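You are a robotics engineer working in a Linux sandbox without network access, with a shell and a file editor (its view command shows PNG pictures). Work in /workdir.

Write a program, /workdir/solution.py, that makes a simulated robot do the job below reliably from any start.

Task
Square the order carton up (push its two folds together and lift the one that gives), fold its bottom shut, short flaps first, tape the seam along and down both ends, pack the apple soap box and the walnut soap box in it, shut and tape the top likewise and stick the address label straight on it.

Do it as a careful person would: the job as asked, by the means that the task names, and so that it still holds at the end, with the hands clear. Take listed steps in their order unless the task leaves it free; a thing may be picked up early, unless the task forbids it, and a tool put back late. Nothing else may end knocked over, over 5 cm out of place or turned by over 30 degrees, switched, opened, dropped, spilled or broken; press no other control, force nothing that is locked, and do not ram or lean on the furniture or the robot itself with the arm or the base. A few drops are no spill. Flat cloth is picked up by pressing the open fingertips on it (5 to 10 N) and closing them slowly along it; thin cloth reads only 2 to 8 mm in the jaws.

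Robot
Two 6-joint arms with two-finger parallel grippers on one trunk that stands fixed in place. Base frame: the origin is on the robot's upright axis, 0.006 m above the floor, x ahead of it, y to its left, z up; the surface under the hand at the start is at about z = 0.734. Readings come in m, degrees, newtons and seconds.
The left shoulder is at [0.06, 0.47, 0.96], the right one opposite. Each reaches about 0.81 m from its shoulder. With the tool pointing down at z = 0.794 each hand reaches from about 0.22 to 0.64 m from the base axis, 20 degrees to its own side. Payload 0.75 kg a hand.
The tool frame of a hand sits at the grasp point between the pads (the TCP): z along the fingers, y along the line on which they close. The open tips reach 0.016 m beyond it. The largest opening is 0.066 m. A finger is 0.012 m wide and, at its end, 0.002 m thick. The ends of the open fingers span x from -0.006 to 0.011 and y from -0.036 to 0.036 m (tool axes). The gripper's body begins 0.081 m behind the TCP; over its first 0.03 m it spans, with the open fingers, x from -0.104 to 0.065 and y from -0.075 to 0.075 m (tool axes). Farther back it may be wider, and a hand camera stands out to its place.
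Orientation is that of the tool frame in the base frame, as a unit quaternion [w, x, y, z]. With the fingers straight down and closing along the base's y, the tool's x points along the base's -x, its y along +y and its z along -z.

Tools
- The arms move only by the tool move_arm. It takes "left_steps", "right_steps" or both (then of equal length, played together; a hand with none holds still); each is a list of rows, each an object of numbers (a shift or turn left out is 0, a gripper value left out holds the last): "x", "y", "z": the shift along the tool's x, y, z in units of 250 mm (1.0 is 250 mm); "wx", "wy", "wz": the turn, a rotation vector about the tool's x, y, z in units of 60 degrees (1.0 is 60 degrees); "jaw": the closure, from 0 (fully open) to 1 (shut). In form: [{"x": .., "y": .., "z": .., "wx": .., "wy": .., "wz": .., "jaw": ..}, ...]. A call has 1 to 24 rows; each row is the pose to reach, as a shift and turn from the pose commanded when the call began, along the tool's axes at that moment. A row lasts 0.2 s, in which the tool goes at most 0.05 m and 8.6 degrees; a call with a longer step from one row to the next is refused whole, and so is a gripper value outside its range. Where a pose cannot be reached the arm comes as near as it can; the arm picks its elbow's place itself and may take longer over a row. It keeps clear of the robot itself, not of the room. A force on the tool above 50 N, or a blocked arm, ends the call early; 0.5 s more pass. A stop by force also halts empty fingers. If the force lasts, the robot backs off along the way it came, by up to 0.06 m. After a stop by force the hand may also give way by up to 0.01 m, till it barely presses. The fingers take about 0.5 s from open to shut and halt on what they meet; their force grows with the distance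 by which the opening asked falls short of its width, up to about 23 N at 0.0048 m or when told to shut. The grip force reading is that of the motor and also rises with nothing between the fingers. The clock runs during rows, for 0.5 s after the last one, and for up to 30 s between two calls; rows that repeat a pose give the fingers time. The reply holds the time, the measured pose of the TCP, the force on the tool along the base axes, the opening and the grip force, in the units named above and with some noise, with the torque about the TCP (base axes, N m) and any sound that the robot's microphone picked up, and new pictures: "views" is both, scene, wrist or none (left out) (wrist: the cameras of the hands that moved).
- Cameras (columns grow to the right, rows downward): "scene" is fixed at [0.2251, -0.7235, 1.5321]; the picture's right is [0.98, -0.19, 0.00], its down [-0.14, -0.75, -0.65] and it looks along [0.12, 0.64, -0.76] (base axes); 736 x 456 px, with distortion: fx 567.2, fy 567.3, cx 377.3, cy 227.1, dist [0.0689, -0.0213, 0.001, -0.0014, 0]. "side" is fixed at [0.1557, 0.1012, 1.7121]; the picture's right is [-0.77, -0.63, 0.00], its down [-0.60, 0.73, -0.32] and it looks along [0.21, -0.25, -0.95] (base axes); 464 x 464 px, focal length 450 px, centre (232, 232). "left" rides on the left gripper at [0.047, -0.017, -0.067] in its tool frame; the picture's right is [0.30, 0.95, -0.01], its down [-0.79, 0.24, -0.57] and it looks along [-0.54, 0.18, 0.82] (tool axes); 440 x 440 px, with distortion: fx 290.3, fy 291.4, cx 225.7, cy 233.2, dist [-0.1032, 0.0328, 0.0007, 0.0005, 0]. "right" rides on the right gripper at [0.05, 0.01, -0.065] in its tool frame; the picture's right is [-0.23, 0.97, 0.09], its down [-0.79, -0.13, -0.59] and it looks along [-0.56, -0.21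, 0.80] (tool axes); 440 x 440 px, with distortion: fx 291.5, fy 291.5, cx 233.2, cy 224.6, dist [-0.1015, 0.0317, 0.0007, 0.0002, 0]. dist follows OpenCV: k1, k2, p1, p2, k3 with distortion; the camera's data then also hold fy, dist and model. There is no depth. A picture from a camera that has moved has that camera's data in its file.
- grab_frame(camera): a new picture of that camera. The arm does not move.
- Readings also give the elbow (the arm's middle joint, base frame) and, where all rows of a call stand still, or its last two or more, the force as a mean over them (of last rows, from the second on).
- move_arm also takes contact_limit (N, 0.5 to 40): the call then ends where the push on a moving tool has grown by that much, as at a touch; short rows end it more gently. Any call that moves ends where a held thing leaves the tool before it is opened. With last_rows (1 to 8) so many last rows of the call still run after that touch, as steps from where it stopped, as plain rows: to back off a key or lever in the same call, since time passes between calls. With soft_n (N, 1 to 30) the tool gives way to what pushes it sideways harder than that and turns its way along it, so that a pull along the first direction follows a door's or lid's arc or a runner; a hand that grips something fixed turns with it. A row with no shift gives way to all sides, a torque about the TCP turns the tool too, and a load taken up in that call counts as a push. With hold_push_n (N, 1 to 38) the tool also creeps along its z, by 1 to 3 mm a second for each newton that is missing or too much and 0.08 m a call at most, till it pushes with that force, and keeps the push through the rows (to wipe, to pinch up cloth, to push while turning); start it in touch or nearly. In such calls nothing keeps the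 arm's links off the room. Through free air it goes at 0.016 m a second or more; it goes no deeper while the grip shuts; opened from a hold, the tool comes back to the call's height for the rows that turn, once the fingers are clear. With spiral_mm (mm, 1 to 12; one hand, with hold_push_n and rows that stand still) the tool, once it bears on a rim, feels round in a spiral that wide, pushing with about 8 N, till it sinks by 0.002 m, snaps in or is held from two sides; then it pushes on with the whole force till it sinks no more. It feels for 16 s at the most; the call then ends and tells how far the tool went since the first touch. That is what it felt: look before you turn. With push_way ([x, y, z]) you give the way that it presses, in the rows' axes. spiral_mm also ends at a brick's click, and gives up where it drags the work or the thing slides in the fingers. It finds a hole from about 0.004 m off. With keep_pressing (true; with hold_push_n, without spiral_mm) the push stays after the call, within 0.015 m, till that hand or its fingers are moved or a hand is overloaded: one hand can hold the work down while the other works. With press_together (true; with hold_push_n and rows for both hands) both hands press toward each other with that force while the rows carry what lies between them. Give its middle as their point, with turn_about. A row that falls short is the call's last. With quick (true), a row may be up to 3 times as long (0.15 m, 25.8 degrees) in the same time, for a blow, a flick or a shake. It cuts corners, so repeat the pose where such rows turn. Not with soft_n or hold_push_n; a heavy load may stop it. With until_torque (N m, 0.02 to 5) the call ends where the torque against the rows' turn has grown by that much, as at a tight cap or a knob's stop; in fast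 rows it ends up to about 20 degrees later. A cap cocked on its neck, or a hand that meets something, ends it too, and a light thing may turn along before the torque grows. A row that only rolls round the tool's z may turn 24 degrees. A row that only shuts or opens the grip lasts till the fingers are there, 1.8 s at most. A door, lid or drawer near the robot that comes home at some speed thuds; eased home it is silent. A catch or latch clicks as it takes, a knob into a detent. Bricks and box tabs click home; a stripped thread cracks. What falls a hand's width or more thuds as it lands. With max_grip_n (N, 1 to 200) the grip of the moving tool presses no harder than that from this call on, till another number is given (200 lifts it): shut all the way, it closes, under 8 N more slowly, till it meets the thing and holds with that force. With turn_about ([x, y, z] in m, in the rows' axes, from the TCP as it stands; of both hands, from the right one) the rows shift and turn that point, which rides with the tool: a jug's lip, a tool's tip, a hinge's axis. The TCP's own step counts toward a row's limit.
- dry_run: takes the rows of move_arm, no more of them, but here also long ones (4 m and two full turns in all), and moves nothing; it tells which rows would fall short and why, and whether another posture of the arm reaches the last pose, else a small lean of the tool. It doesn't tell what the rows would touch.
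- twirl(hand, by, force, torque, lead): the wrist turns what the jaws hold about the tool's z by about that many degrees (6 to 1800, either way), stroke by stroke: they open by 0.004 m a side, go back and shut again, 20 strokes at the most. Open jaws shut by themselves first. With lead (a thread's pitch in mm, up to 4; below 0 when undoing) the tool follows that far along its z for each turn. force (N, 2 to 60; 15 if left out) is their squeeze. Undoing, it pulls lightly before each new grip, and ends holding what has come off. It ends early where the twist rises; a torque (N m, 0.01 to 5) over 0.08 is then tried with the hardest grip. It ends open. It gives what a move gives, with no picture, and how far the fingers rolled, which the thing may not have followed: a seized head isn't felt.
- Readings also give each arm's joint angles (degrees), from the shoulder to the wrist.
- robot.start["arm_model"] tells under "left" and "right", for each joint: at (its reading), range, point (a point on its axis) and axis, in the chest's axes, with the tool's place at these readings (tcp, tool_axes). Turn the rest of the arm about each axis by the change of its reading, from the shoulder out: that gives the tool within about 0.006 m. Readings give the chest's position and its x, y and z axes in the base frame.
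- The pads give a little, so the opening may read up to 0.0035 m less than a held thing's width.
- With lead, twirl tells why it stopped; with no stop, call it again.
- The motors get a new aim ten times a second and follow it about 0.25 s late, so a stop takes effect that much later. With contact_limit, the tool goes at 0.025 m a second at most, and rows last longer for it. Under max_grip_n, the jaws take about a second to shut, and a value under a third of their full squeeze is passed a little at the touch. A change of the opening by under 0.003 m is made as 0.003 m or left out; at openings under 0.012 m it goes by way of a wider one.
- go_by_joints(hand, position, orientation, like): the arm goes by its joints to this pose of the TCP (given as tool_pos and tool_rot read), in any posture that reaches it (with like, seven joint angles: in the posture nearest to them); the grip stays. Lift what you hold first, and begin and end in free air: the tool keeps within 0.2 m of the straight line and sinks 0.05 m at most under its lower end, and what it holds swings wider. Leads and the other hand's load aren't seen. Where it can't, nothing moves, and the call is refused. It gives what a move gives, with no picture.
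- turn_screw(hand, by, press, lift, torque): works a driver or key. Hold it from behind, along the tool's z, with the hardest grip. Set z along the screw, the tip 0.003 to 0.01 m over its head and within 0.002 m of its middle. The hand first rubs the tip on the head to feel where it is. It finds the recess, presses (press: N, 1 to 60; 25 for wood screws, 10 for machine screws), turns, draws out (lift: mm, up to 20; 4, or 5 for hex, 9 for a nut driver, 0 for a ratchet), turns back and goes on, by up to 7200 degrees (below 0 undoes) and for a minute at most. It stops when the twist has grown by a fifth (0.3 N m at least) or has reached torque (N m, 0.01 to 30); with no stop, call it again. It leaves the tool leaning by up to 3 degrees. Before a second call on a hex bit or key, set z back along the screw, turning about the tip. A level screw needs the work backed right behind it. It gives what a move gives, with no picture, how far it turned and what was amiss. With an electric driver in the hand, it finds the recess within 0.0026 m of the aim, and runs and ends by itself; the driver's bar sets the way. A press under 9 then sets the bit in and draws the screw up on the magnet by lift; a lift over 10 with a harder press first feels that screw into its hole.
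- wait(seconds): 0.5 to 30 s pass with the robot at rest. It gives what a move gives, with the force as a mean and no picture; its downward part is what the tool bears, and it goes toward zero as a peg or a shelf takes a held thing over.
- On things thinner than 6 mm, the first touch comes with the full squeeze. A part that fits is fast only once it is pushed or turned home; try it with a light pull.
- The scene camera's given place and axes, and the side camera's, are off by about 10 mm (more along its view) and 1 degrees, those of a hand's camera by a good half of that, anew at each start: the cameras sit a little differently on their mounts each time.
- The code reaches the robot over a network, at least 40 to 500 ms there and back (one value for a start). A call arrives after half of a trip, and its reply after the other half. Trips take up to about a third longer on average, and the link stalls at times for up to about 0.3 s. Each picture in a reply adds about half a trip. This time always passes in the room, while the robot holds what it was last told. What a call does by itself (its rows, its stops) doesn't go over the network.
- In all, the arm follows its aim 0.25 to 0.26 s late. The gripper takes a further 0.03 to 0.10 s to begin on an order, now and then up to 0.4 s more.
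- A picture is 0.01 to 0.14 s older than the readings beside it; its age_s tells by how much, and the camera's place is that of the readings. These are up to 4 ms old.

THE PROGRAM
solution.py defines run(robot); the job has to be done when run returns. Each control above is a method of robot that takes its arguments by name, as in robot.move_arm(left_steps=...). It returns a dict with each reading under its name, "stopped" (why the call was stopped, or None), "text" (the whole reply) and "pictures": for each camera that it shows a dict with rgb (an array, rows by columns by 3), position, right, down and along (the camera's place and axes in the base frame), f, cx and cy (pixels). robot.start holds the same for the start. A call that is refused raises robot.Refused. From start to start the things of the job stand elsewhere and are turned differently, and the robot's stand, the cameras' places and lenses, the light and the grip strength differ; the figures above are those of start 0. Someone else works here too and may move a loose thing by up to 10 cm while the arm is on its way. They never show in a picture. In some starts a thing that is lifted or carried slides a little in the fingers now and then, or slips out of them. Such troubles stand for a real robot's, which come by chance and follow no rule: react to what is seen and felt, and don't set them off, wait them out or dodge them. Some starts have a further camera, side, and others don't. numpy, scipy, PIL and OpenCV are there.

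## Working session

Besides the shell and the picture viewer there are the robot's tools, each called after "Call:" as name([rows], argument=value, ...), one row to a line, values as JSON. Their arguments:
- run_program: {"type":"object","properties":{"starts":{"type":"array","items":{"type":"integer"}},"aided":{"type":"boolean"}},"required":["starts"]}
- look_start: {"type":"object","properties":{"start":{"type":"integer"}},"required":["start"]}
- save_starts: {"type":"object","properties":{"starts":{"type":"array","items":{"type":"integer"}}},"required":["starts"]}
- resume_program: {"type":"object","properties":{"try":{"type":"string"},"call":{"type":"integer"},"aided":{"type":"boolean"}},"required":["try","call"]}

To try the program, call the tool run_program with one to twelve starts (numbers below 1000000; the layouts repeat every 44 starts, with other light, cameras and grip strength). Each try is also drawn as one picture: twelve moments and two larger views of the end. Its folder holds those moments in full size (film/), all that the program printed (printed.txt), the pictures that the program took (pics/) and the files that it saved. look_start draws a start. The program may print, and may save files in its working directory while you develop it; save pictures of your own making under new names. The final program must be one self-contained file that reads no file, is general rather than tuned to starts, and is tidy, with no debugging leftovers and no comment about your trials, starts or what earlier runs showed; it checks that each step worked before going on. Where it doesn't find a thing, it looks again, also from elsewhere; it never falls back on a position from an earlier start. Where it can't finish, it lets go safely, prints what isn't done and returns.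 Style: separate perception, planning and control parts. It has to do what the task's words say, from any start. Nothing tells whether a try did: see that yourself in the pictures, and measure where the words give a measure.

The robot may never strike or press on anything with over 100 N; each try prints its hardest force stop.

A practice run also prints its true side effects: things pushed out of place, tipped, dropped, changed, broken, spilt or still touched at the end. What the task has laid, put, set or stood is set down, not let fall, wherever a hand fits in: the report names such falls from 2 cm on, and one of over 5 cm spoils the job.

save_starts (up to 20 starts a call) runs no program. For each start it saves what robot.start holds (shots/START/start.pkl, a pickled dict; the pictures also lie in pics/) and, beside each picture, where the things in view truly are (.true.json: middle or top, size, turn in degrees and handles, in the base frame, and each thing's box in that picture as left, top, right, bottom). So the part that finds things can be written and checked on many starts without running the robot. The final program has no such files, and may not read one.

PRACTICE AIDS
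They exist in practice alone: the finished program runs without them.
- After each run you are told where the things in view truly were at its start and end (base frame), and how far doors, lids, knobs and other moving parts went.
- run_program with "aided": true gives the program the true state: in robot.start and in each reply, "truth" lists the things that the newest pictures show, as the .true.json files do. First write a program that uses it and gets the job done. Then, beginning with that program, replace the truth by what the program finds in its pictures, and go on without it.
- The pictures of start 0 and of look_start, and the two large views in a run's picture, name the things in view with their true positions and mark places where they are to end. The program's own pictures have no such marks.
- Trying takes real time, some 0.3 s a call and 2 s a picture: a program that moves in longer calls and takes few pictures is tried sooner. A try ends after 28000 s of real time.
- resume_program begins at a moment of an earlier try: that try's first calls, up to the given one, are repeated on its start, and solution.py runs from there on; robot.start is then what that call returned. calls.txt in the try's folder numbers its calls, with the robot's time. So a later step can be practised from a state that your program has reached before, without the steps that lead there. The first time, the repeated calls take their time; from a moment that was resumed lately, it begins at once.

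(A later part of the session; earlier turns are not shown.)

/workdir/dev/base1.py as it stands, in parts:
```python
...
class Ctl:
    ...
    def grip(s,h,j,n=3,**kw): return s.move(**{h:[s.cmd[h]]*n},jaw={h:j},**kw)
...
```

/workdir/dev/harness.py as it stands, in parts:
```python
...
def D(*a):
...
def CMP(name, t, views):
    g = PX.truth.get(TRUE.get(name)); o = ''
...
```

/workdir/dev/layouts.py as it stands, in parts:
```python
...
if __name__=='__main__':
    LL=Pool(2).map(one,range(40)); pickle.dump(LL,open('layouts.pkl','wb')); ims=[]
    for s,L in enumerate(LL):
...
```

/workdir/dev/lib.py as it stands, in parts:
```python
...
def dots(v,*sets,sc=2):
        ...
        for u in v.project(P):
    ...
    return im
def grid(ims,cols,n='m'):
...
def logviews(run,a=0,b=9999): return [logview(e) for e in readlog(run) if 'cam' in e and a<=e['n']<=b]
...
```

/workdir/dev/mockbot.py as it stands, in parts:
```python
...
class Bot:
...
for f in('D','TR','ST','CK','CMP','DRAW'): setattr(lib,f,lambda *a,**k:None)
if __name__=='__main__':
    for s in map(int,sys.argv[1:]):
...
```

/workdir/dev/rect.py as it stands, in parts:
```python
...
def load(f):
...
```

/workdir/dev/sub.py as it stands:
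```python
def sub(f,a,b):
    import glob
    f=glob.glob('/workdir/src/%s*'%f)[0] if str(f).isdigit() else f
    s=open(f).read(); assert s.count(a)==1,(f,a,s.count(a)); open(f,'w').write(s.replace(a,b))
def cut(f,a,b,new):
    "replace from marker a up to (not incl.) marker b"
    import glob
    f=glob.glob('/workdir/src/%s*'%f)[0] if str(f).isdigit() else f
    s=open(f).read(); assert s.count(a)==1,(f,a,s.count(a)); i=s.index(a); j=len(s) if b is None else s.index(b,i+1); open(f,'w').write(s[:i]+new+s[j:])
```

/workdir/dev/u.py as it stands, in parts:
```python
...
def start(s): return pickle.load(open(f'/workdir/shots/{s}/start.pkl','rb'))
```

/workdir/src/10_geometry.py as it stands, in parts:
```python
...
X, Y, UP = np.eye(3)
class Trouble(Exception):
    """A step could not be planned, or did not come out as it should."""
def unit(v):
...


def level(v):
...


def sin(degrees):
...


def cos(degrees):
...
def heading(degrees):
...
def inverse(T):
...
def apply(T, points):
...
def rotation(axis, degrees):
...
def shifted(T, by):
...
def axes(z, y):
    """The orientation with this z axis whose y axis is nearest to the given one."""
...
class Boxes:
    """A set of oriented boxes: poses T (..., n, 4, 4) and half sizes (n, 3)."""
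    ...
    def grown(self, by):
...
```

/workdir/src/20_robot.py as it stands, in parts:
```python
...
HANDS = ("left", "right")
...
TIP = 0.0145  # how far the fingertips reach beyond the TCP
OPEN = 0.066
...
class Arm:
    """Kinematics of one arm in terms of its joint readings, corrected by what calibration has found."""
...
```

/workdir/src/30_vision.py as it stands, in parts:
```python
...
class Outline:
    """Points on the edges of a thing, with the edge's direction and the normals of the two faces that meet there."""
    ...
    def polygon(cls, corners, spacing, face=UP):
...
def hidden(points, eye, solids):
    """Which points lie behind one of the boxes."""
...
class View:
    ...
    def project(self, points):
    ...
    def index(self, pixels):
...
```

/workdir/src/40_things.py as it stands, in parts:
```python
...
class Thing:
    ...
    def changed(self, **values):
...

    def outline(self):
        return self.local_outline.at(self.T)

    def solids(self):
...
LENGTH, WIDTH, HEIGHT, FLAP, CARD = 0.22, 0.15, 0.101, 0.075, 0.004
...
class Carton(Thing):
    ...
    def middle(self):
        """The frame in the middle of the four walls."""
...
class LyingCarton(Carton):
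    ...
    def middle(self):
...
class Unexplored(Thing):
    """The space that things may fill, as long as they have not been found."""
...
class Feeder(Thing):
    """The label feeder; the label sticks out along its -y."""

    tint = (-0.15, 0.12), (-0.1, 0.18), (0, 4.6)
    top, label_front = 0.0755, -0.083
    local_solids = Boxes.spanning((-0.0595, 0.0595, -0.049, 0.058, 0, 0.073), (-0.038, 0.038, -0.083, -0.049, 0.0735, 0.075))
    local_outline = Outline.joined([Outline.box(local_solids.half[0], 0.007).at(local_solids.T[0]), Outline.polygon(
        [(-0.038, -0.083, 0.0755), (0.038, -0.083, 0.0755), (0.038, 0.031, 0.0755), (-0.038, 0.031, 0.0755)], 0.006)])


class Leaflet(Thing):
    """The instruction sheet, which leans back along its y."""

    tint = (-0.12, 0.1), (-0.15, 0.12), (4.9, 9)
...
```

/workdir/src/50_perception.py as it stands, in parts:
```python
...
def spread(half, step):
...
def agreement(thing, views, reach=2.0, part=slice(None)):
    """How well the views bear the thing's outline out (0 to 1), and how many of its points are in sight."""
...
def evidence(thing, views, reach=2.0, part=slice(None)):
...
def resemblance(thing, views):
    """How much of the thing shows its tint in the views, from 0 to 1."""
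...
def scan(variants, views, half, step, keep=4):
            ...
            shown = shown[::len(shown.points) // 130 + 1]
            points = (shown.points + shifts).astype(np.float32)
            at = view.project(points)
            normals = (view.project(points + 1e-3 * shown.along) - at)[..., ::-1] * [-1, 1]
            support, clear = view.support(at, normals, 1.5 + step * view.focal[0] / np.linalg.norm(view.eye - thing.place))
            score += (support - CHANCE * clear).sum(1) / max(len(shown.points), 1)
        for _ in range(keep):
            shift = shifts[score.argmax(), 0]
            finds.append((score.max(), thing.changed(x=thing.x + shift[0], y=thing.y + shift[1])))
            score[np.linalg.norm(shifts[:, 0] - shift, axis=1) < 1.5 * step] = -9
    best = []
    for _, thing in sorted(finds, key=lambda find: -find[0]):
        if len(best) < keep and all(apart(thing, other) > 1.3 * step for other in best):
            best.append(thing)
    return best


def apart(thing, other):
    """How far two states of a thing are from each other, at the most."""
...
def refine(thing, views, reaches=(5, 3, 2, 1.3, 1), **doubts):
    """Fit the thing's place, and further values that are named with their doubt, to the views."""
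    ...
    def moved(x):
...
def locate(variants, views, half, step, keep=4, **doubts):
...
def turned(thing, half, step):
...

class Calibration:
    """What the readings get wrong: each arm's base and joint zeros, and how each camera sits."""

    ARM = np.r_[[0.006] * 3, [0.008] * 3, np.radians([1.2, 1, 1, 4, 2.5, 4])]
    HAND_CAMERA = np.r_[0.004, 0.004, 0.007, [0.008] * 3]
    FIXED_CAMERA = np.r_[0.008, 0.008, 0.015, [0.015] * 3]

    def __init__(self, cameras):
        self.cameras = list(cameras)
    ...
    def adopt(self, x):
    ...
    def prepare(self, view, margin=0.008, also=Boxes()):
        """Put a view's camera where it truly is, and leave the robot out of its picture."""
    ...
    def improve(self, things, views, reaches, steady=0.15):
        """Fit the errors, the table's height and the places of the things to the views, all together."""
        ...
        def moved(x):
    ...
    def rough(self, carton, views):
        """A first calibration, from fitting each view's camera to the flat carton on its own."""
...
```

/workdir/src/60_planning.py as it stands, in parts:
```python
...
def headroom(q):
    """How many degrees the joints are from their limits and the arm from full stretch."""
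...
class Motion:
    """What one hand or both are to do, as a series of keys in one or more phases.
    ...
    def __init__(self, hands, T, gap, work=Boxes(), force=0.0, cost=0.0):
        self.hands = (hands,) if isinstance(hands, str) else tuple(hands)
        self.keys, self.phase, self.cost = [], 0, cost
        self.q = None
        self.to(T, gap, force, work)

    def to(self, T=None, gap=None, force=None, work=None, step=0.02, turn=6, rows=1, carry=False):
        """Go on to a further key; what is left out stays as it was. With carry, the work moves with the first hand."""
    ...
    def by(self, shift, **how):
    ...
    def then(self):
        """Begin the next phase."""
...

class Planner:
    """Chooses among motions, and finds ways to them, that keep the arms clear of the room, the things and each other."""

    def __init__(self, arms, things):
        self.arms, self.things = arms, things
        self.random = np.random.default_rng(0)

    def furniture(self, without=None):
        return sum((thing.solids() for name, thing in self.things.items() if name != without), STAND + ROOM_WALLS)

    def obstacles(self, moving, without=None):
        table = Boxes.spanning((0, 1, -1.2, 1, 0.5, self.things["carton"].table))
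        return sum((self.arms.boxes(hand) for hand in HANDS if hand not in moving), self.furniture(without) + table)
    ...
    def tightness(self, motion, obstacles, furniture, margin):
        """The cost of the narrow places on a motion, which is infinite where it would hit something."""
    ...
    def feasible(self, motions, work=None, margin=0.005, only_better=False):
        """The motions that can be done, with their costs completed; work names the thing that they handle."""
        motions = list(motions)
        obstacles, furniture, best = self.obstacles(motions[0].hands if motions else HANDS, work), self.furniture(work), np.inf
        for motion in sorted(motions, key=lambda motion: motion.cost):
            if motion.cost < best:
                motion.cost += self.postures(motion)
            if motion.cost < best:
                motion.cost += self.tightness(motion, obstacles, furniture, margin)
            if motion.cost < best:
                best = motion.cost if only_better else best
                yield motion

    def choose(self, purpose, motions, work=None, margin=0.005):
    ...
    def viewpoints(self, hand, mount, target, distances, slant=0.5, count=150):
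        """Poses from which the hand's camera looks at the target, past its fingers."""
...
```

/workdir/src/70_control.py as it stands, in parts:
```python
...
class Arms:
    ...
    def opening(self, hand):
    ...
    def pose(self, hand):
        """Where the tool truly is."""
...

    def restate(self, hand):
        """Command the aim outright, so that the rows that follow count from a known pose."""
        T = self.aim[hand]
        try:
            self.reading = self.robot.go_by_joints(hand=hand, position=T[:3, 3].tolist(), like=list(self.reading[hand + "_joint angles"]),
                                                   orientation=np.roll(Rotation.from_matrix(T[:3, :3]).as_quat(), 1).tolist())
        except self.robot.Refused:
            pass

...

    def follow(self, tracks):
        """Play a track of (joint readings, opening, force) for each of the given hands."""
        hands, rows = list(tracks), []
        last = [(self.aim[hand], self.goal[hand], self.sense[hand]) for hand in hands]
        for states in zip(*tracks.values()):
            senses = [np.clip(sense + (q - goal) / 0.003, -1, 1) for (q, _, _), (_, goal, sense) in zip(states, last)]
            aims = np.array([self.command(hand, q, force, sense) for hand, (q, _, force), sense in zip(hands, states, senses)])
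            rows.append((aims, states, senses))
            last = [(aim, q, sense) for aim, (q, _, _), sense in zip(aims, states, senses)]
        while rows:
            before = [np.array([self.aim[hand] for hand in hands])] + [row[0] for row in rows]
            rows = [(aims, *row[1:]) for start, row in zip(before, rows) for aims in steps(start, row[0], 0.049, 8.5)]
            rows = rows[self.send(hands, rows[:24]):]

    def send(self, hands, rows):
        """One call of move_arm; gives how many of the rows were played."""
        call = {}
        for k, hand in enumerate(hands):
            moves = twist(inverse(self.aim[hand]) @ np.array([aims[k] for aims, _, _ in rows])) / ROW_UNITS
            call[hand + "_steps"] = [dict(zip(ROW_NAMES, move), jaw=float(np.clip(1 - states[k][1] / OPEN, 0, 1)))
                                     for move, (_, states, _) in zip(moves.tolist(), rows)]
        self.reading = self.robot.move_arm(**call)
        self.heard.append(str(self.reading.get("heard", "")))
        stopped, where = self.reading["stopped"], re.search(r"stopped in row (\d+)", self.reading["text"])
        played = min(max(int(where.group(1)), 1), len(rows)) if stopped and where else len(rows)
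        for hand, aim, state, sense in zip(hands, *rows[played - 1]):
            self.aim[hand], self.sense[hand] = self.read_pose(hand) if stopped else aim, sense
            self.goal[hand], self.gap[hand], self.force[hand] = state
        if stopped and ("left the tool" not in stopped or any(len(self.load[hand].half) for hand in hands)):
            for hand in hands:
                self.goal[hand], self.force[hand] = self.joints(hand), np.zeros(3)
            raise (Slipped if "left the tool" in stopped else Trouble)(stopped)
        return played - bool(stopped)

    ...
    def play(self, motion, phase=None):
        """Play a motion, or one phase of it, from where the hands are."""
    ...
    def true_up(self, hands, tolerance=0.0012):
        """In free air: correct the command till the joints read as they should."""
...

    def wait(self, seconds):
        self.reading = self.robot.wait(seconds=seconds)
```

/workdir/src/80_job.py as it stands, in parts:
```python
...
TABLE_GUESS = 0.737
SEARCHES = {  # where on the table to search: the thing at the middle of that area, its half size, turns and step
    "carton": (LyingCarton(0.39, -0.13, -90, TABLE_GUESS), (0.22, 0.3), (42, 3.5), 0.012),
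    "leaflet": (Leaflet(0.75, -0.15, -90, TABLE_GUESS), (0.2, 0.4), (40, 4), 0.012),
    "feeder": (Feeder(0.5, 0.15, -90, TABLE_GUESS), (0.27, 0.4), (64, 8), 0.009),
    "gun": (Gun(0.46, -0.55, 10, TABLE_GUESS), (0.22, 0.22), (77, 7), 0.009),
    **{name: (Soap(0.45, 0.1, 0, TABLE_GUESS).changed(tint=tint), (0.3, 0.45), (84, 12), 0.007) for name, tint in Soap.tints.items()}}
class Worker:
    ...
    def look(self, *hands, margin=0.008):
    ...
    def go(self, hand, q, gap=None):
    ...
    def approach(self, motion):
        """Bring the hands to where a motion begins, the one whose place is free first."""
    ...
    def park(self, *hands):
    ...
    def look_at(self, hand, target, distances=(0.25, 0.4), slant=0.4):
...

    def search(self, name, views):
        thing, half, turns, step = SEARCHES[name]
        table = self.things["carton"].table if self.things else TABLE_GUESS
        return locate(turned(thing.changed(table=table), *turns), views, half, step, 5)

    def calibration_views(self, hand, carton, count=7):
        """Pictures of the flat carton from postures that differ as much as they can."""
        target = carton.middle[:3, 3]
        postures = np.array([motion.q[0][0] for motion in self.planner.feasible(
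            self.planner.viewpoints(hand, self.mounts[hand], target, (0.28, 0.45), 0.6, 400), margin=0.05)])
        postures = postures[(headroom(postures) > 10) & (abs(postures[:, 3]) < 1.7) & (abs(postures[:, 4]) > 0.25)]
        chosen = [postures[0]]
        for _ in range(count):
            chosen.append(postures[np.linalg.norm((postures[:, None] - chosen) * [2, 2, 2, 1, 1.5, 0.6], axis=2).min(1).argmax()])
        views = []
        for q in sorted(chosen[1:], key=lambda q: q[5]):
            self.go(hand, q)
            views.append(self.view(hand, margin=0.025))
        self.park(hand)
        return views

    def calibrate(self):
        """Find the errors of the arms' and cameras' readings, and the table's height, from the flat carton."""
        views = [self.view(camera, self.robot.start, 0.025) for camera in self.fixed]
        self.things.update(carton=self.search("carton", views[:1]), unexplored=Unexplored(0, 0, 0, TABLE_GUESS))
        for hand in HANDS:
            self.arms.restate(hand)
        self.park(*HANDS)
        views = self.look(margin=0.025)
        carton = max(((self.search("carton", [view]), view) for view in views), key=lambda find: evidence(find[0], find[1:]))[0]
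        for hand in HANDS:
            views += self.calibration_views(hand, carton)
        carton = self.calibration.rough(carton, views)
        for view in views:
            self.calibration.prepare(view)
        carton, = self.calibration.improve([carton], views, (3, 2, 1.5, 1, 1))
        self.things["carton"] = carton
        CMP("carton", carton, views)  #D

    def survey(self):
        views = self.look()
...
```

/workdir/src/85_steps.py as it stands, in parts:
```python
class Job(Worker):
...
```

View /workdir/pics/m.png

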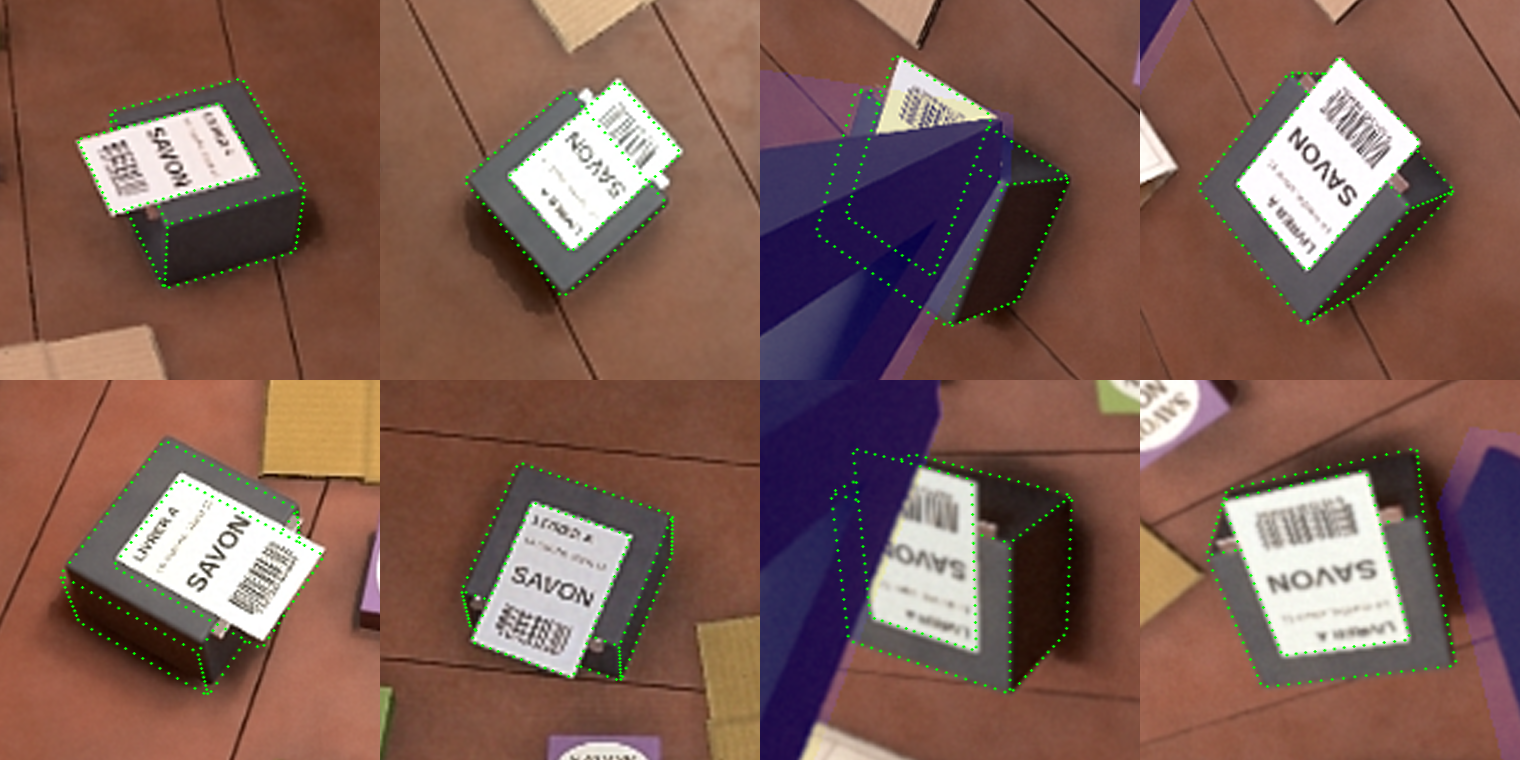

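```bash
cd /workdir/dev; python - <<'E'
from sub import *
sub(40,"tint = (-0.15, 0.12), (-0.1, 0.18), (0, 4.6)","tint = (-0.16, 0.12), (-0.12, 0.16), (0, 9)")
sub(40,'''0.0755)], 0.006)])
''','''0.0755)], 0.006)])

    def patches(self):
        """On its grey top and the white label."""
        return apply(self.T, [(x, y, self.top) for x in spread(0.05, 0.025) for y in spread(0.04, 0.02)])
''')
sub(40,'''    def outline(self):
        return self.local_outline.at(self.T)
''','''    def moved(self, by, turn=0.0):
        return self.changed(x=self.x + by[0], y=self.y + by[1], yaw=self.yaw + turn)

    def outline(self):
        return self.local_outline.at(self.T)
''')
sub(50,"thing.changed(x=thing.x + shift[0], y=thing.y + shift[1])","thing.moved(shift)")
sub(50,"class Calibration:",'''class TableTop:
    """How far the table reaches: the convex area that shows the colour found round the things on it."""

    def __init__(self, things, views):
        step, solids = 0.01, sum((thing.solids() for thing in things), Boxes()).grown(0.006)
        points = np.stack(np.meshgrid(np.arange(0.15, 0.8, step), np.arange(-0.75, 0.55, step), [things[0].table]), -1)[:, :, 0]
        flat, hues = points.reshape(-1, 3), []
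        for view in views:
            at = view.index(view.project(flat))
            hue = np.where(view.clear[at] & ~hidden(flat, view.eye, solids), view.tone[at][:, 0] - view.tone[at][:, 1], np.nan)
            usual = hue[np.isfinite(hue) & (flat[:, 0] > things[0].x)]
            hues.append(hue / np.median(usual) if len(usual) > 50 else hue * np.nan)
        seen, alike = np.isfinite(hues).sum(0), (np.array(hues) > 0.6).sum(0)
        area = ndimage.binary_opening((alike > 0.8 * seen).reshape(points.shape[:2]), np.ones((4, 4)))
        corners = np.vstack([points[area], [thing.place for thing in things]])
        self.border = cv2.convexHull(corners[:, :2].astype(np.float32))

    def margin(self, points):
        """How far all the points lie inside the table's edge."""
        return min(cv2.pointPolygonTest(self.border, (float(x), float(y)), True) for x, y, _ in np.reshape(points, (-1, 3)))


class Calibration:''')
E
cat > t1.py <<'E'
from lib import *
ims=[]
for r in('042_start3','042_start19'):
    V=logviews(r); cal=V[-1].cal; c=V[-1].things['carton']
    for v in V: cal.prepare(v)
    T=[c]; t0=time.time()
    for n,(t,half,turns,step) in list(SEARCHES.items())[1:]: T.append(locate(turned(t.changed(table=c.table),*turns),V[-5:],half,step,5)); print(n,T[-1].place,T[-1].yaw,agreement(T[-1],V[-5:]),resemblance(T[-1],V[-5:]))
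    print(time.time()-t0); T=cal.improve(T,V,(3,2,1.5,1)); print(time.time()-t0)
    for t in T: print(t.place,round(t.yaw,1),np.array([agreement(t,[v])[0] for v in V[-5:]]).round(2))
    tt=TableTop(T,V); print(time.time()-t0); P=Outline.polygon(np.c_[tt.border[:,0],[c.table]*len(tt.border)],.008).points
    ims+=[dots(v,P,sc=1) for v in V[:2]]
grid(ims,2)
E
python t1.py
```

```text
leaflet [ 0.8295 -0.1377  0.7385] -81.66276301443605 (np.float64(0.5773861083984375), np.int64(250)) 0.6177
feeder [0.5557 0.1463 0.7385] -75.18293271606933 (np.float64(0.7609979097485768), np.int64(527)) 1.0
gun [ 0.5001 -0.4911  0.7385] 9.457065595297053 (np.float64(0.5964937431867733), np.int64(344)) 0.9473
apple [0.3647 0.3522 0.7385] 23.07155776315151 (np.float64(0.8176953351056134), np.int64(216)) 0.852
walnut [0.3624 0.2177 0.7385] -61.49696173506784 (np.float64(0.783190337269895), np.int64(247)) 0.793
6.7870330810546875
8.038028717041016
[ 0.4037 -0.084   0.7377] -81.6 [0.82 0.94 0.66 0.83 0.69]
[ 0.8315 -0.132   0.7377] -80.5 [0.7  0.72 0.   0.98 0.9 ]
[0.5565 0.1459 0.7377] -74.7 [0.83 0.84 0.58 0.8  0.  ]
[ 0.502  -0.49    0.7377] 9.9 [0.87 0.81 0.   0.9  0.51]
[0.3665 0.3509 0.7377] 23.5 [0.8  0.85 0.74 0.   0.  ]
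[0.3643 0.2171 0.7377] -61.4 [0.83 0.86 0.65 0.93 0.  ]
8.443168878555298
leaflet [ 0.809  -0.0811  0.73  ] -102.59906586130361 (np.float64(0.6822569081481074), np.int64(355)) 0.5693
feeder [0.5063 0.1215 0.73  ] -98.73134934683286 (np.float64(0.6273580582415471), np.int64(610)) 1.0
gun [ 0.616  -0.5378  0.73  ] -32.63831349905482 (np.float64(0.6542605751439144), np.int64(285)) 0.971
apple [0.3737 0.266  0.73  ] -86.51616137591036 (np.float64(0.6704888258151666), np.int64(334)) 0.78
walnut [0.3712 0.0655 0.73  ] -80.20582587493615 (np.float64(0.7030023560488134), np.int64(266)) 0.6274
6.281397104263306
7.566608190536499
[ 0.4177 -0.1194  0.731 ] -70.7 [0.84 0.89 0.77 0.88 0.9 ]
[ 0.8074 -0.0847  0.731 ] -102.0 [0.77 0.74 0.86 0.88 0.95]
[0.5058 0.119  0.731 ] -99.0 [0.69 0.79 0.61 0.77 0.  ]
[ 0.6139 -0.5355  0.731 ] -32.6 [0.78 0.63 0.   0.81 0.6 ]
[0.3717 0.2638 0.731 ] -86.8 [0.7  0.62 0.64 0.84 0.  ]
[0.3693 0.0636 0.731 ] -79.9 [0.76 0.87 0.74 0.74 0.  ]
7.977964162826538
```

View /workdir/pics/m.png

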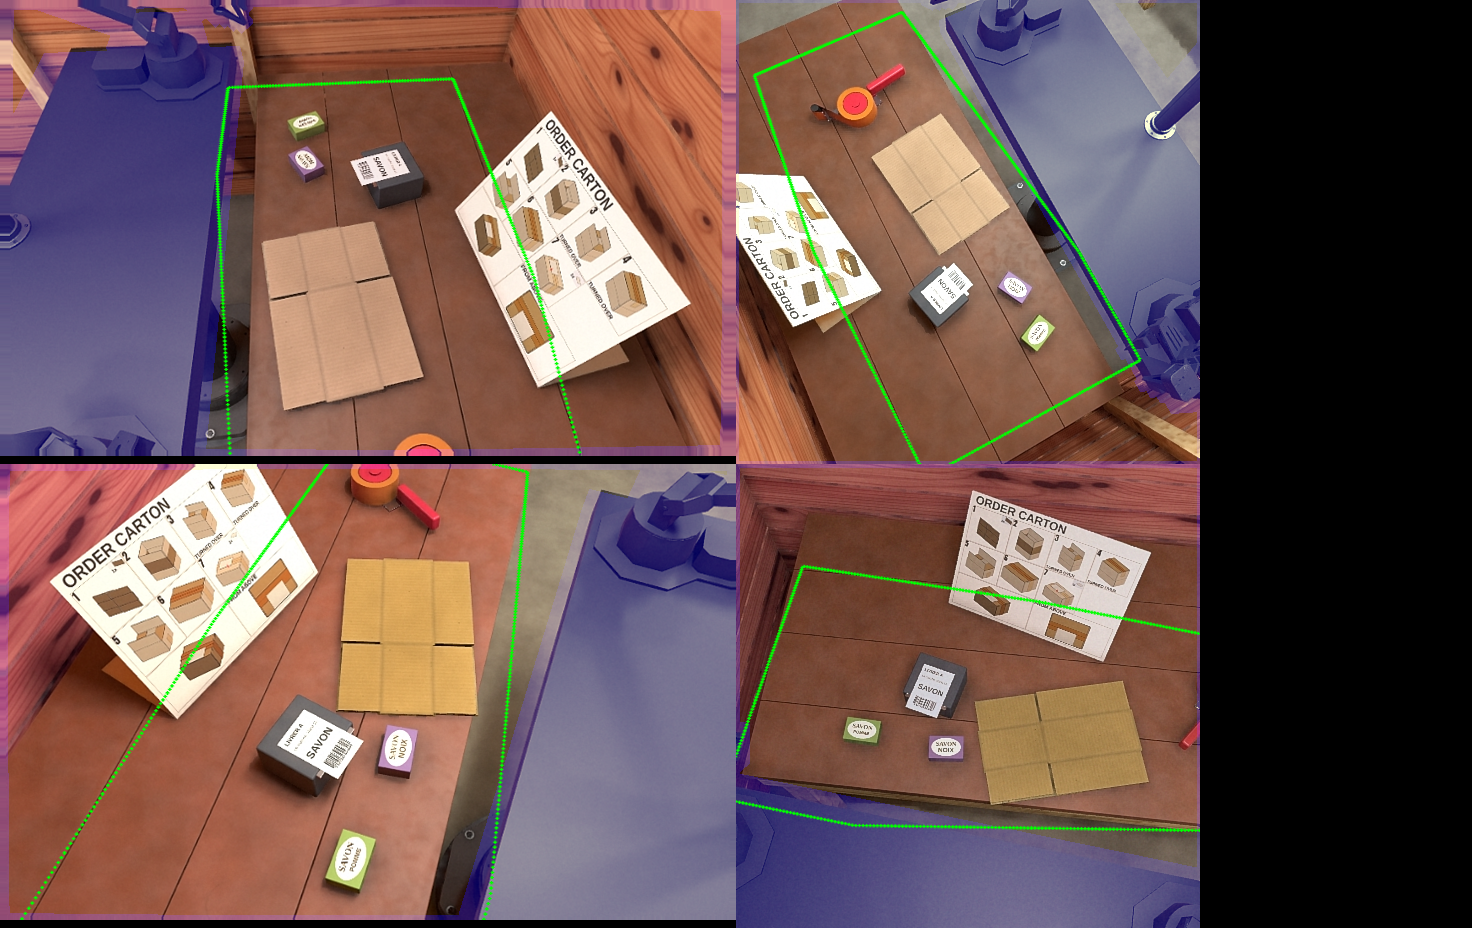

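```bash
cd /workdir/dev; python - <<'E'
from sub import *
cut(50,"class TableTop:","class Calibration:",'''def table_edge(things, views):
    """The table's near edge, as a frame whose x points onto the table: the line at which the table's colour begins."""
    solids, table = sum((thing.solids() for thing in things), Boxes()).grown(0.006), things[0].table
    xs, ys, best = np.arange(0.12, 0.45, 0.005), np.arange(-0.55, 0.38, 0.015), (-1, None)
    points = np.stack(np.meshgrid(xs, ys, [table]), -1).reshape(-1, 3)
    seen, alike = 0, 0
    for view in views:
        at = view.index(view.project(points))
        shown, hue = view.clear[at] & ~hidden(points, view.eye, solids), view.tone[at] @ [1, -1, 0]
        usual = hue[shown & (points[:, 0] > 0.36)]
        if len(usual) > 50:
            seen, alike = seen + shown, alike + shown * (hue > 0.6 * np.median(usual))
    wood = ((alike > 0.7 * seen) | hidden(points, points.mean(0) + 9 * UP, solids)).reshape(len(ys), len(xs))
    for turn in spread(12, 1):
        profile = np.mean([np.interp(xs - y * sin(turn), xs, row) for y, row in zip(ys, wood)], 0)
        rise = ndimage.gaussian_filter1d(profile, 2, order=1)
        if rise.max() > best[0]:
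            best = rise.max(), pose((xs[rise.argmax()], 0, table), rotation(UP, turn))
    return best[1]


''')
sub(60,'''        self.random = np.random.default_rng(0)
''','''        self.random = np.random.default_rng(0)
        self.table_edge = None

    def on_table(self, points):
        """How far all the points lie inside the table's edge."""
        return apply(inverse(self.table_edge), points)[..., 0].min()
''')
sub(60,"        self.q = None\n","        self.q = self.choice = None\n")
sub(60,'''class Planner:''','''def alternatives(make, *things, **choices):
    """The motions that make gives for these things, for every combination of the choices."""
    for values in product(*choices.values()):
        choice = dict(zip(choices, values))
        motion = make(*things, **choice)
        if motion:
            motion.choice = choice
            yield motion


class Planner:''')
sub(60,'''        motions = list(motions)
        obstacles, furniture, best = self.obstacles(motions[0].hands if motions else HANDS, work), self.furniture(work), np.inf
''','''        obstacles = {hands: self.obstacles(hands, work) for hands in (HANDS[:1], HANDS[1:], HANDS)}
        furniture, best = self.furniture(work), np.inf
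''')
sub(60,"self.tightness(motion, obstacles, furniture","self.tightness(motion, obstacles[motion.hands], furniture")
sub(70,"def follow(self, tracks):","def follow(self, tracks, **options):")
sub(70,"self.send(hands, rows[:24])","self.send(hands, rows[:24], **options)")
sub(70,'''    def send(self, hands, rows):
        """One call of move_arm; gives how many of the rows were played."""
        call = {}
''','''    def send(self, hands, rows, **call):
        """One call of move_arm; gives how many of the rows were played."""
''')
sub(70,'''    def wait(self''','''    def grip(self, hand, force=200):
        """Shut the fingers; gives the opening at which they halt."""
        self.follow({hand: [(self.goal[hand], 0.0, self.force[hand])] * 6}, max_grip_n=force)
        return self.opening(hand)

    def release(self, hand, gap=OPEN):
        self.load[hand] = Boxes()
        self.follow({hand: [(self.goal[hand], gap, self.force[hand])] * 3}, max_grip_n=200)

    def wait(self''')
E
cat > ../src/65_skills.py <<'E'


# ======================================================================================
# Planning: the motions of the job
# ======================================================================================

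def tool_at(point, R, aside=0.0):
    """The tool's pose when the point lies at its fingertips, so far aside along its y."""
    return pose(point - R @ [0, aside, TIP], R)


def leaning(toward, degrees):
    """The direction of fingers that point down while the hand leans this way."""
    return -UP * cos(degrees) - toward * sin(degrees)


def toward_shoulder(hand, point):
    return level(Arm(hand).shoulder - point)


def backed(T, distance):
    return T @ pose(-distance * UP)


def soap_grasp(soap, hand, side, lean, tilt):
    """Across the soap's width; the hand leans toward its shoulder, along the soap and a little across it."""
    along, across = (axis * np.sign(axis @ toward_shoulder(hand, soap.place)) for axis in soap.T[:3, :2].T)
    return pose(soap.place + 0.021 * UP, axes(leaning(along, lean) - across * sin(tilt), side * across))


def moving_soap(soap, hand, side, lean, tilt, goal, height):
    """Phases: down to the soap; over to the goal; up again."""
    grasp = soap_grasp(soap, hand, side, lean, tilt)
    there = goal.T @ inverse(soap.T) @ grasp
    motion = Motion(hand, shifted(grasp, 0.06 * UP), OPEN, soap.solids(), cost=goal.cost + 0.005 * lean + 0.04 * tilt + 5 * height)
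    motion.to(grasp, step=0.012).then().by(height * UP, gap=0, step=0.012, carry=True)
    motion.to(shifted(there, height * UP), carry=True).to(there, step=0.008, carry=True)
    return motion.then().by(0.06 * UP, gap=OPEN)


def dragging(carton, hand, lean, roll, goal):
    """Phases: fingertips down on the flat carton; along with it to the goal; up again."""
    spot = carton.place + (0.1 if hand == "right" else 0.0) * heading(carton.yaw) + 0.012 * UP
    out = rotation(UP, roll) @ toward_shoulder(hand, spot)
    touch = tool_at(spot, axes(leaning(out, lean * cos(roll)), np.cross(out, UP)))
    way = goal.place - carton.place
    motion = Motion(hand, shifted(touch, 0.06 * UP), OPEN, carton.solids(), cost=0.01 * lean)
    motion.to(touch, step=0.012).to(force=-8 * UP, rows=3).then()
    motion.to(force=4 * unit(way) - 8 * UP).by(way, step=0.007, carry=True).then()
    return motion.to(force=0, rows=2).by(0.06 * UP)


SQUARING_LEAN = 20  # of the right hand, so that its outer pad gets under the fold and its inner finger clears it
SQUARING_PUSH = np.array([(2, 8, 1), (12, 7, 2), (30, 5, 2), (60, 4, 0), (90, 3, -3), (105, 2, -7), (135, 0, -9)]).T  # corner, in, up


def squaring(carton, along, shift, lean, swing, roll, side, until):
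    """The left fingertips stop the one fold while a pad of the right hand pushes the other toward it and lifts it.

    Phases: down beside the folds; push and lift a little; on past upright, where the left hand gives way and the right
    presses the walls over, so that they spring back to about square; off. On the way the carton shifts to the right.
    """
    u, v = carton.T[:3, :2].T
    out = rotation(UP, swing) @ -u
    R = axes(leaning(u, SQUARING_LEAN), side * u)

    def key(corner, clear=0.0, above=0.0):
        now = carton.moved(u * (np.interp(corner, (65, 90), (0, shift)) - 0.005 * (not clear))).changed(corner=corner)
        foot = now.place + along * v + above * UP
        fold = foot + (LENGTH / 2 + WIDTH * cos(corner) + CARD * sin(corner)) * u + (CARD + WIDTH * sin(corner) - CARD * cos(corner)) * UP
        under = np.interp(corner, (40, 80), (0.003, OPEN * sin(SQUARING_LEAN) - CARD * (1 + cos(corner))))
        slope = cos(max(corner, 90 - SQUARING_LEAN)) / sin(max(corner, 90 - SQUARING_LEAN))
        right = tool_at(fold - under * (UP + slope * u) + clear * u, R, side * OPEN / 2)
        held = min(corner, until)
        height = np.interp(held, (55, 80, 105), (0, 0.025, 0.045))
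        stop = foot + (height * cos(held) / sin(held) - LENGTH / 2 - 0.0065 - clear / 2) * u + (height + 0.002) * UP
        left = tool_at(stop, axes(leaning(out, max(lean, held - 42)), roll * np.cross(out, UP)))
        push, lift = (np.interp(corner, SQUARING_PUSH[0], row) * (not clear) for row in SQUARING_PUSH[1:])
        forces = [push * u - UP * np.interp(corner, (40, 55), (5, 0)) * (not clear), lift * UP - push * u]
        if corner > until:
            left, forces[0] = shifted(backed(left, 0.05), 0.13 * UP * (corner > until + 1)), np.zeros(3)
        return dict(T=[left, right], force=forces, work=now.solids())

    motion = Motion(HANDS, gap=(0.05 if swing == 0 else 0, OPEN), **key(2, 0.012, 0.05),
                    cost=10 * abs(along) + 8 * shift + 0.006 * lean + 0.015 * abs(swing) + 0.05 * (105 - until))
    motion.to(**key(2, 0.012), step=0.01).then().to(**key(2), rows=6).to(rows=2)
    for corner in (5, 10, 20, 30):
        motion.to(**key(corner), step=0.005)
    motion.then()
    for corner in (*np.linspace(40, until, 7), until + 0.5, until + 1.5, 120, 137):
        motion.to(**key(corner), step=0.02 if until < corner < 120 else 0.008)
    motion.then()
    for corner in (120, 100, 85):
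        motion.to(**dict(key(corner), T=[motion.keys[-1].T[0], key(corner)["T"][1]], force=[0 * UP, -5 * UP * (corner > 90)]), step=0.012)
    return motion.by([0 * u, 0.02 * u + 0.008 * UP], step=0.008).by([0 * u, 0.02 * u + 0.06 * UP])
E
python - <<'E'
from sub import *
cut(80,"    def search(self",None,'''    def search(self, name, views):
        thing, half, turns, step = SEARCHES[name]
        table = self.things["carton"].table if self.things else TABLE_GUESS
        return locate(turned(thing.changed(table=table), *turns), views, half, step, 5)

    def track(self, name, *hands, **expected):
        """Find a thing where it is expected, else round about, else from other places. Gives it as it is now."""
        thing = self.things[name] = self.things[name].changed(**expected)
        views = self.look(*hands)
        for attempt in range(5):
            found = follow(thing, views, wide=attempt > 0)
            CMP(name, found, views)  #D
            if convincing(found, views):
                self.things[name] = found
                return found
            if attempt:
                free = [hand for hand in HANDS if self.arms.free(hand)]
                if not free:
                    break
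                hand = min(free, key=lambda hand: np.linalg.norm(Arm(hand).shoulder - thing.place))
                self.park(*set(free) - {hand})
                views = [self.look_at(hand, thing.solids().corners().mean((0, 1)), (0.3, 0.45))] + self.look()
        raise Trouble(f"the {name} is not to be seen")

    def reach(self, purpose, name, make, **choices):
        """Choose a motion on a thing and go to its start. Look again from there, and follow the thing if it has moved."""
        for _ in range(4):
            before = self.things[name]
            motion = self.planner.choose(purpose, alternatives(make, before, **choices), name)
            D(purpose, {k: v for k, v in motion.choice.items() if np.isscalar(v)}, motion.cost)  #D
            self.approach(motion)
            if apart(before, self.track(name, *motion.hands)) < 0.01:
                motion = next(alternatives(make, self.things[name], **{key: [value] for key, value in motion.choice.items()}))
                self.arms.play(Motion(motion.hands, motion.keys[0].T, motion.keys[0].gap))
                self.arms.true_up(motion.hands)
                return motion
        raise Trouble(f"the {name} doesn't stay where it is")

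    def calibration_views(self, hand, carton, count=7):
        """Pictures of the flat carton from postures that differ as much as they can."""
        target = carton.middle[:3, 3]
        postures = np.array([motion.q[0][0] for motion in self.planner.feasible(
            self.planner.viewpoints(hand, self.mounts[hand], target, (0.28, 0.45), 0.6, 400), margin=0.05)])
        postures = postures[(headroom(postures) > 10) & (abs(postures[:, 3]) < 1.7) & (abs(postures[:, 4]) > 0.25)]
        chosen = [postures[0]]
        for _ in range(count):
            chosen.append(postures[np.linalg.norm((postures[:, None] - chosen) * [2, 2, 2, 1, 1.5, 0.6], axis=2).min(1).argmax()])
        views = []
        for q in sorted(chosen[1:], key=lambda q: q[5]):
            self.go(hand, q)
            views.append(self.view(hand, margin=0.025))
        self.park(hand)
        return views

    def calibrate(self):
        """Find the errors of the arms' and cameras' readings, and the table's height, from the flat carton."""
        first = self.search("carton", [self.view(self.fixed[0], self.robot.start, 0.025)])
        self.things.update(carton=first, unexplored=Unexplored(0, 0, 0, TABLE_GUESS))
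        for hand in HANDS:
            self.arms.restate(hand)
        self.park(*HANDS)
        for _ in range(3):
            views = self.look(margin=0.025)
            finds = [refine(first, views[:1])] + [self.search("carton", [view]) for view in views]
            carton = max(finds, key=lambda find: max(evidence(find, [view]) for view in views) * resemblance(find, views))
            for hand in HANDS:
                views += self.calibration_views(hand, carton)
            carton = self.calibration.rough(carton, views)
            for view in views:
                self.calibration.prepare(view)
            carton, = self.calibration.improve([carton], views, (3, 2, 1.5, 1, 1))
            CMP("carton", carton, views)  #D
            if sum(agreement(carton, [view])[0] < 0.45 for view in views) < 2:
                self.things["carton"] = carton
                return views
            self.calibration.adopt(0 * self.calibration.x)
        raise Trouble("the flat carton is not to be found")

    def survey(self):
        """Find all the things and the table's edge, and refine the calibration on them."""
        earlier = self.calibrate()
        views, missing, table = self.look(), list(SEARCHES)[1:], self.things["carton"].table
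        for scatter in (0, 0.1, 0.1):
            for hand, spots in (("left", ((0.42, 0.28), (0.42, 0.05))), ("right", ((0.46, -0.53),))):
                spots = self.planner.random.uniform(-scatter, scatter, 2) + spots
                views += [self.look_at(hand, np.array([x, y, table]), (0.4, 0.48), 0.25) for x, y in spots]
                self.park(hand)
            for name in list(missing):
                thing = self.search(name, views)
                CMP(name, thing, views)  #D
                if convincing(thing, views):
                    self.things[name] = thing
                    missing.remove(name)
            if not missing:
                break
        if set(missing) - {"leaflet"}:
            raise Trouble("not to be found: " + ", ".join(missing))
        del self.things["unexplored"]
        things = self.calibration.improve(list(self.things.values()), earlier + views, (3, 2, 1.5, 1))
        self.things.update(zip(list(self.things), things))
        self.planner.table_edge = table_edge(things, earlier + views)
        D("edge", self.planner.table_edge[:2, [0, 3]].ravel())  #D
''')
sub(50,'def table_edge','''def follow(thing, views, wide):
    """Find a thing again close to where it is expected, or in a wide area round that."""
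    half, step, turns = (0.14, 0.009, (42, 6)) if wide else (0.02, 0.005, (6, 3))
    if isinstance(thing, Soap) and wide:
        turns = 84, 12
    if not isinstance(thing, Carton) or thing.corner < 5:
        return locate(turned(thing, *turns), views, (half, half), step, 3)
    corners = np.clip(thing.corner + spread(36 if wide else 12, 6), 2, 135)
    variants = [variant.changed(corner=corner) for variant in turned(thing, *turns) for corner in corners]
    return locate(variants, views, (half, half), step, 3, corner=5, **{f"flap{k}": 4 for k in range(4)})


def convincing(thing, views):
    share, count = agreement(thing, views)
    return share > 0.47 and count > 35 and resemblance(thing, views) > 0.3


def table_edge''')
sub(70,"    def restate(self",'''    def free(self, hand):
        return not len(self.load[hand].half) and not self.force[hand].any()

    def restate(self''')
E
cat > t2.py <<'E'
from mockbot import *
from multiprocessing import Pool
LL=pickle.load(open('layouts.pkl','rb'))
def job(s):
    j=Job(Bot(s))
    for n in SEARCHES: j.things[n]=SEARCHES[n][0].changed(**dict(zip(('x','y','yaw','table'),LL[s][n])))
    j.park(*HANDS); return j
def one(s):
    j=job(s); o=f'{s:2d}'; t0=time.time()
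    for rm in((),('apple','walnut')):
        for n in rm: del j.things[n]
        try:
            m=j.planner.choose('',alternatives(squaring,j.things['carton'],along=(0,-.03,.03),shift=(0,.04,.08),lean=(15,40),swing=(0,25),roll=(1,-1),side=(1,-1),until=(105,95)),'carton'); o+=f' {len(rm)} {m.cost:.2f} {list(m.choice.values())}'
        except Trouble: o+=' --'
    return o+' %.1fs'%(time.time()-t0)
if __name__=='__main__':
    for r in Pool(2).imap(one,range(40)): print(r)
E
export OMP_NUM_THREADS=1 OPENBLAS_NUM_THREADS=1; python t2.py
```

```text
 0 -- -- 4.9s
 1 0 4.24 [-0.03, 0.04, 40, 25, 1, -1, 95] 2 2.88 [0, 0, 40, 0, 1, -1, 105] 4.1s
 2 0 2.28 [0, 0.04, 15, 0, 1, -1, 105] 2 2.28 [0, 0.04, 15, 0, 1, -1, 105] 5.0s
 3 0 2.44 [0, 0.08, 15, 0, 1, -1, 105] 2 2.44 [0, 0.08, 15, 0, 1, -1, 105] 5.0s
 4 0 3.11 [-0.03, 0.08, 15, 0, 1, -1, 105] 2 3.11 [-0.03, 0.08, 15, 0, 1, -1, 105] 5.6s
 5 -- -- 5.0s
 6 -- 2 3.67 [-0.03, 0.08, 15, 0, 1, -1, 105] 5.3s
 7 -- -- 5.0s
 8 0 3.69 [-0.03, 0.04, 15, 0, 1, -1, 95] 2 2.95 [-0.03, 0.04, 15, 25, 1, -1, 105] 4.6s
 9 -- -- 5.0s
10 -- -- 4.8s
11 -- 2 2.57 [0, 0.08, 15, 0, 1, -1, 105] 5.3s
12 -- -- 3.9s
13 -- -- 5.5s
14 -- -- 4.6s
15 0 3.63 [-0.03, 0.08, 15, 0, 1, -1, 105] 2 2.72 [-0.03, 0.04, 40, 0, 1, -1, 105] 4.7s
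16 0 4.06 [-0.03, 0.08, 15, 0, 1, -1, 95] 2 2.50 [-0.03, 0, 15, 0, 1, -1, 105] 4.7s
17 -- 2 2.94 [-0.03, 0.04, 40, 0, 1, -1, 105] 4.5s
18 -- -- 5.0s
19 -- 2 4.63 [-0.03, 0.08, 15, 25, 1, -1, 95] 4.6s
20 -- -- 4.7s
21 0 2.85 [0, 0, 15, 0, -1, -1, 95] 2 2.14 [0, 0, 15, 0, 1, -1, 105] 4.7s
22 -- -- 4.8s
23 0 5.06 [0.03, 0.04, 40, 25, 1, -1, 95] 2 4.37 [0.03, 0, 40, 0, -1, -1, 95] 4.2s
24 0 2.62 [0, 0, 15, 0, -1, -1, 95] 2 1.97 [0, 0, 15, 0, 1, -1, 105] 4.7s
25 -- -- 4.8s
26 -- -- 4.7s
27 -- 2 2.59 [-0.03, 0.04, 15, 0, 1, -1, 105] 4.7s
28 0 2.73 [0, 0.08, 15, 0, 1, -1, 105] 2 1.65 [0, 0, 15, 0, 1, -1, 105] 4.3s
29 -- -- 3.7s
30 -- -- 4.1s
31 -- -- 4.0s
32 -- -- 4.6s
33 0 2.08 [0, 0.04, 15, 0, 1, -1, 105] 2 2.02 [0, 0, 15, 0, 1, -1, 105] 4.4s
34 0 3.84 [0, 0.08, 15, 0, 1, -1, 105] 2 3.40 [-0.03, 0.04, 15, 0, 1, -1, 105] 5.1s
35 -- -- 4.5s
36 0 3.26 [-0.03, 0.08, 15, 0, 1, -1, 105] 2 3.26 [-0.03, 0.08, 15, 0, 1, -1, 105] 4.8s
37 -- -- 4.7s
38 0 3.52 [-0.03, 0.04, 15, 0, 1, -1, 95] 2 2.05 [0, 0, 15, 0, 1, -1, 105] 4.3s
39 -- -- 4.4s
```

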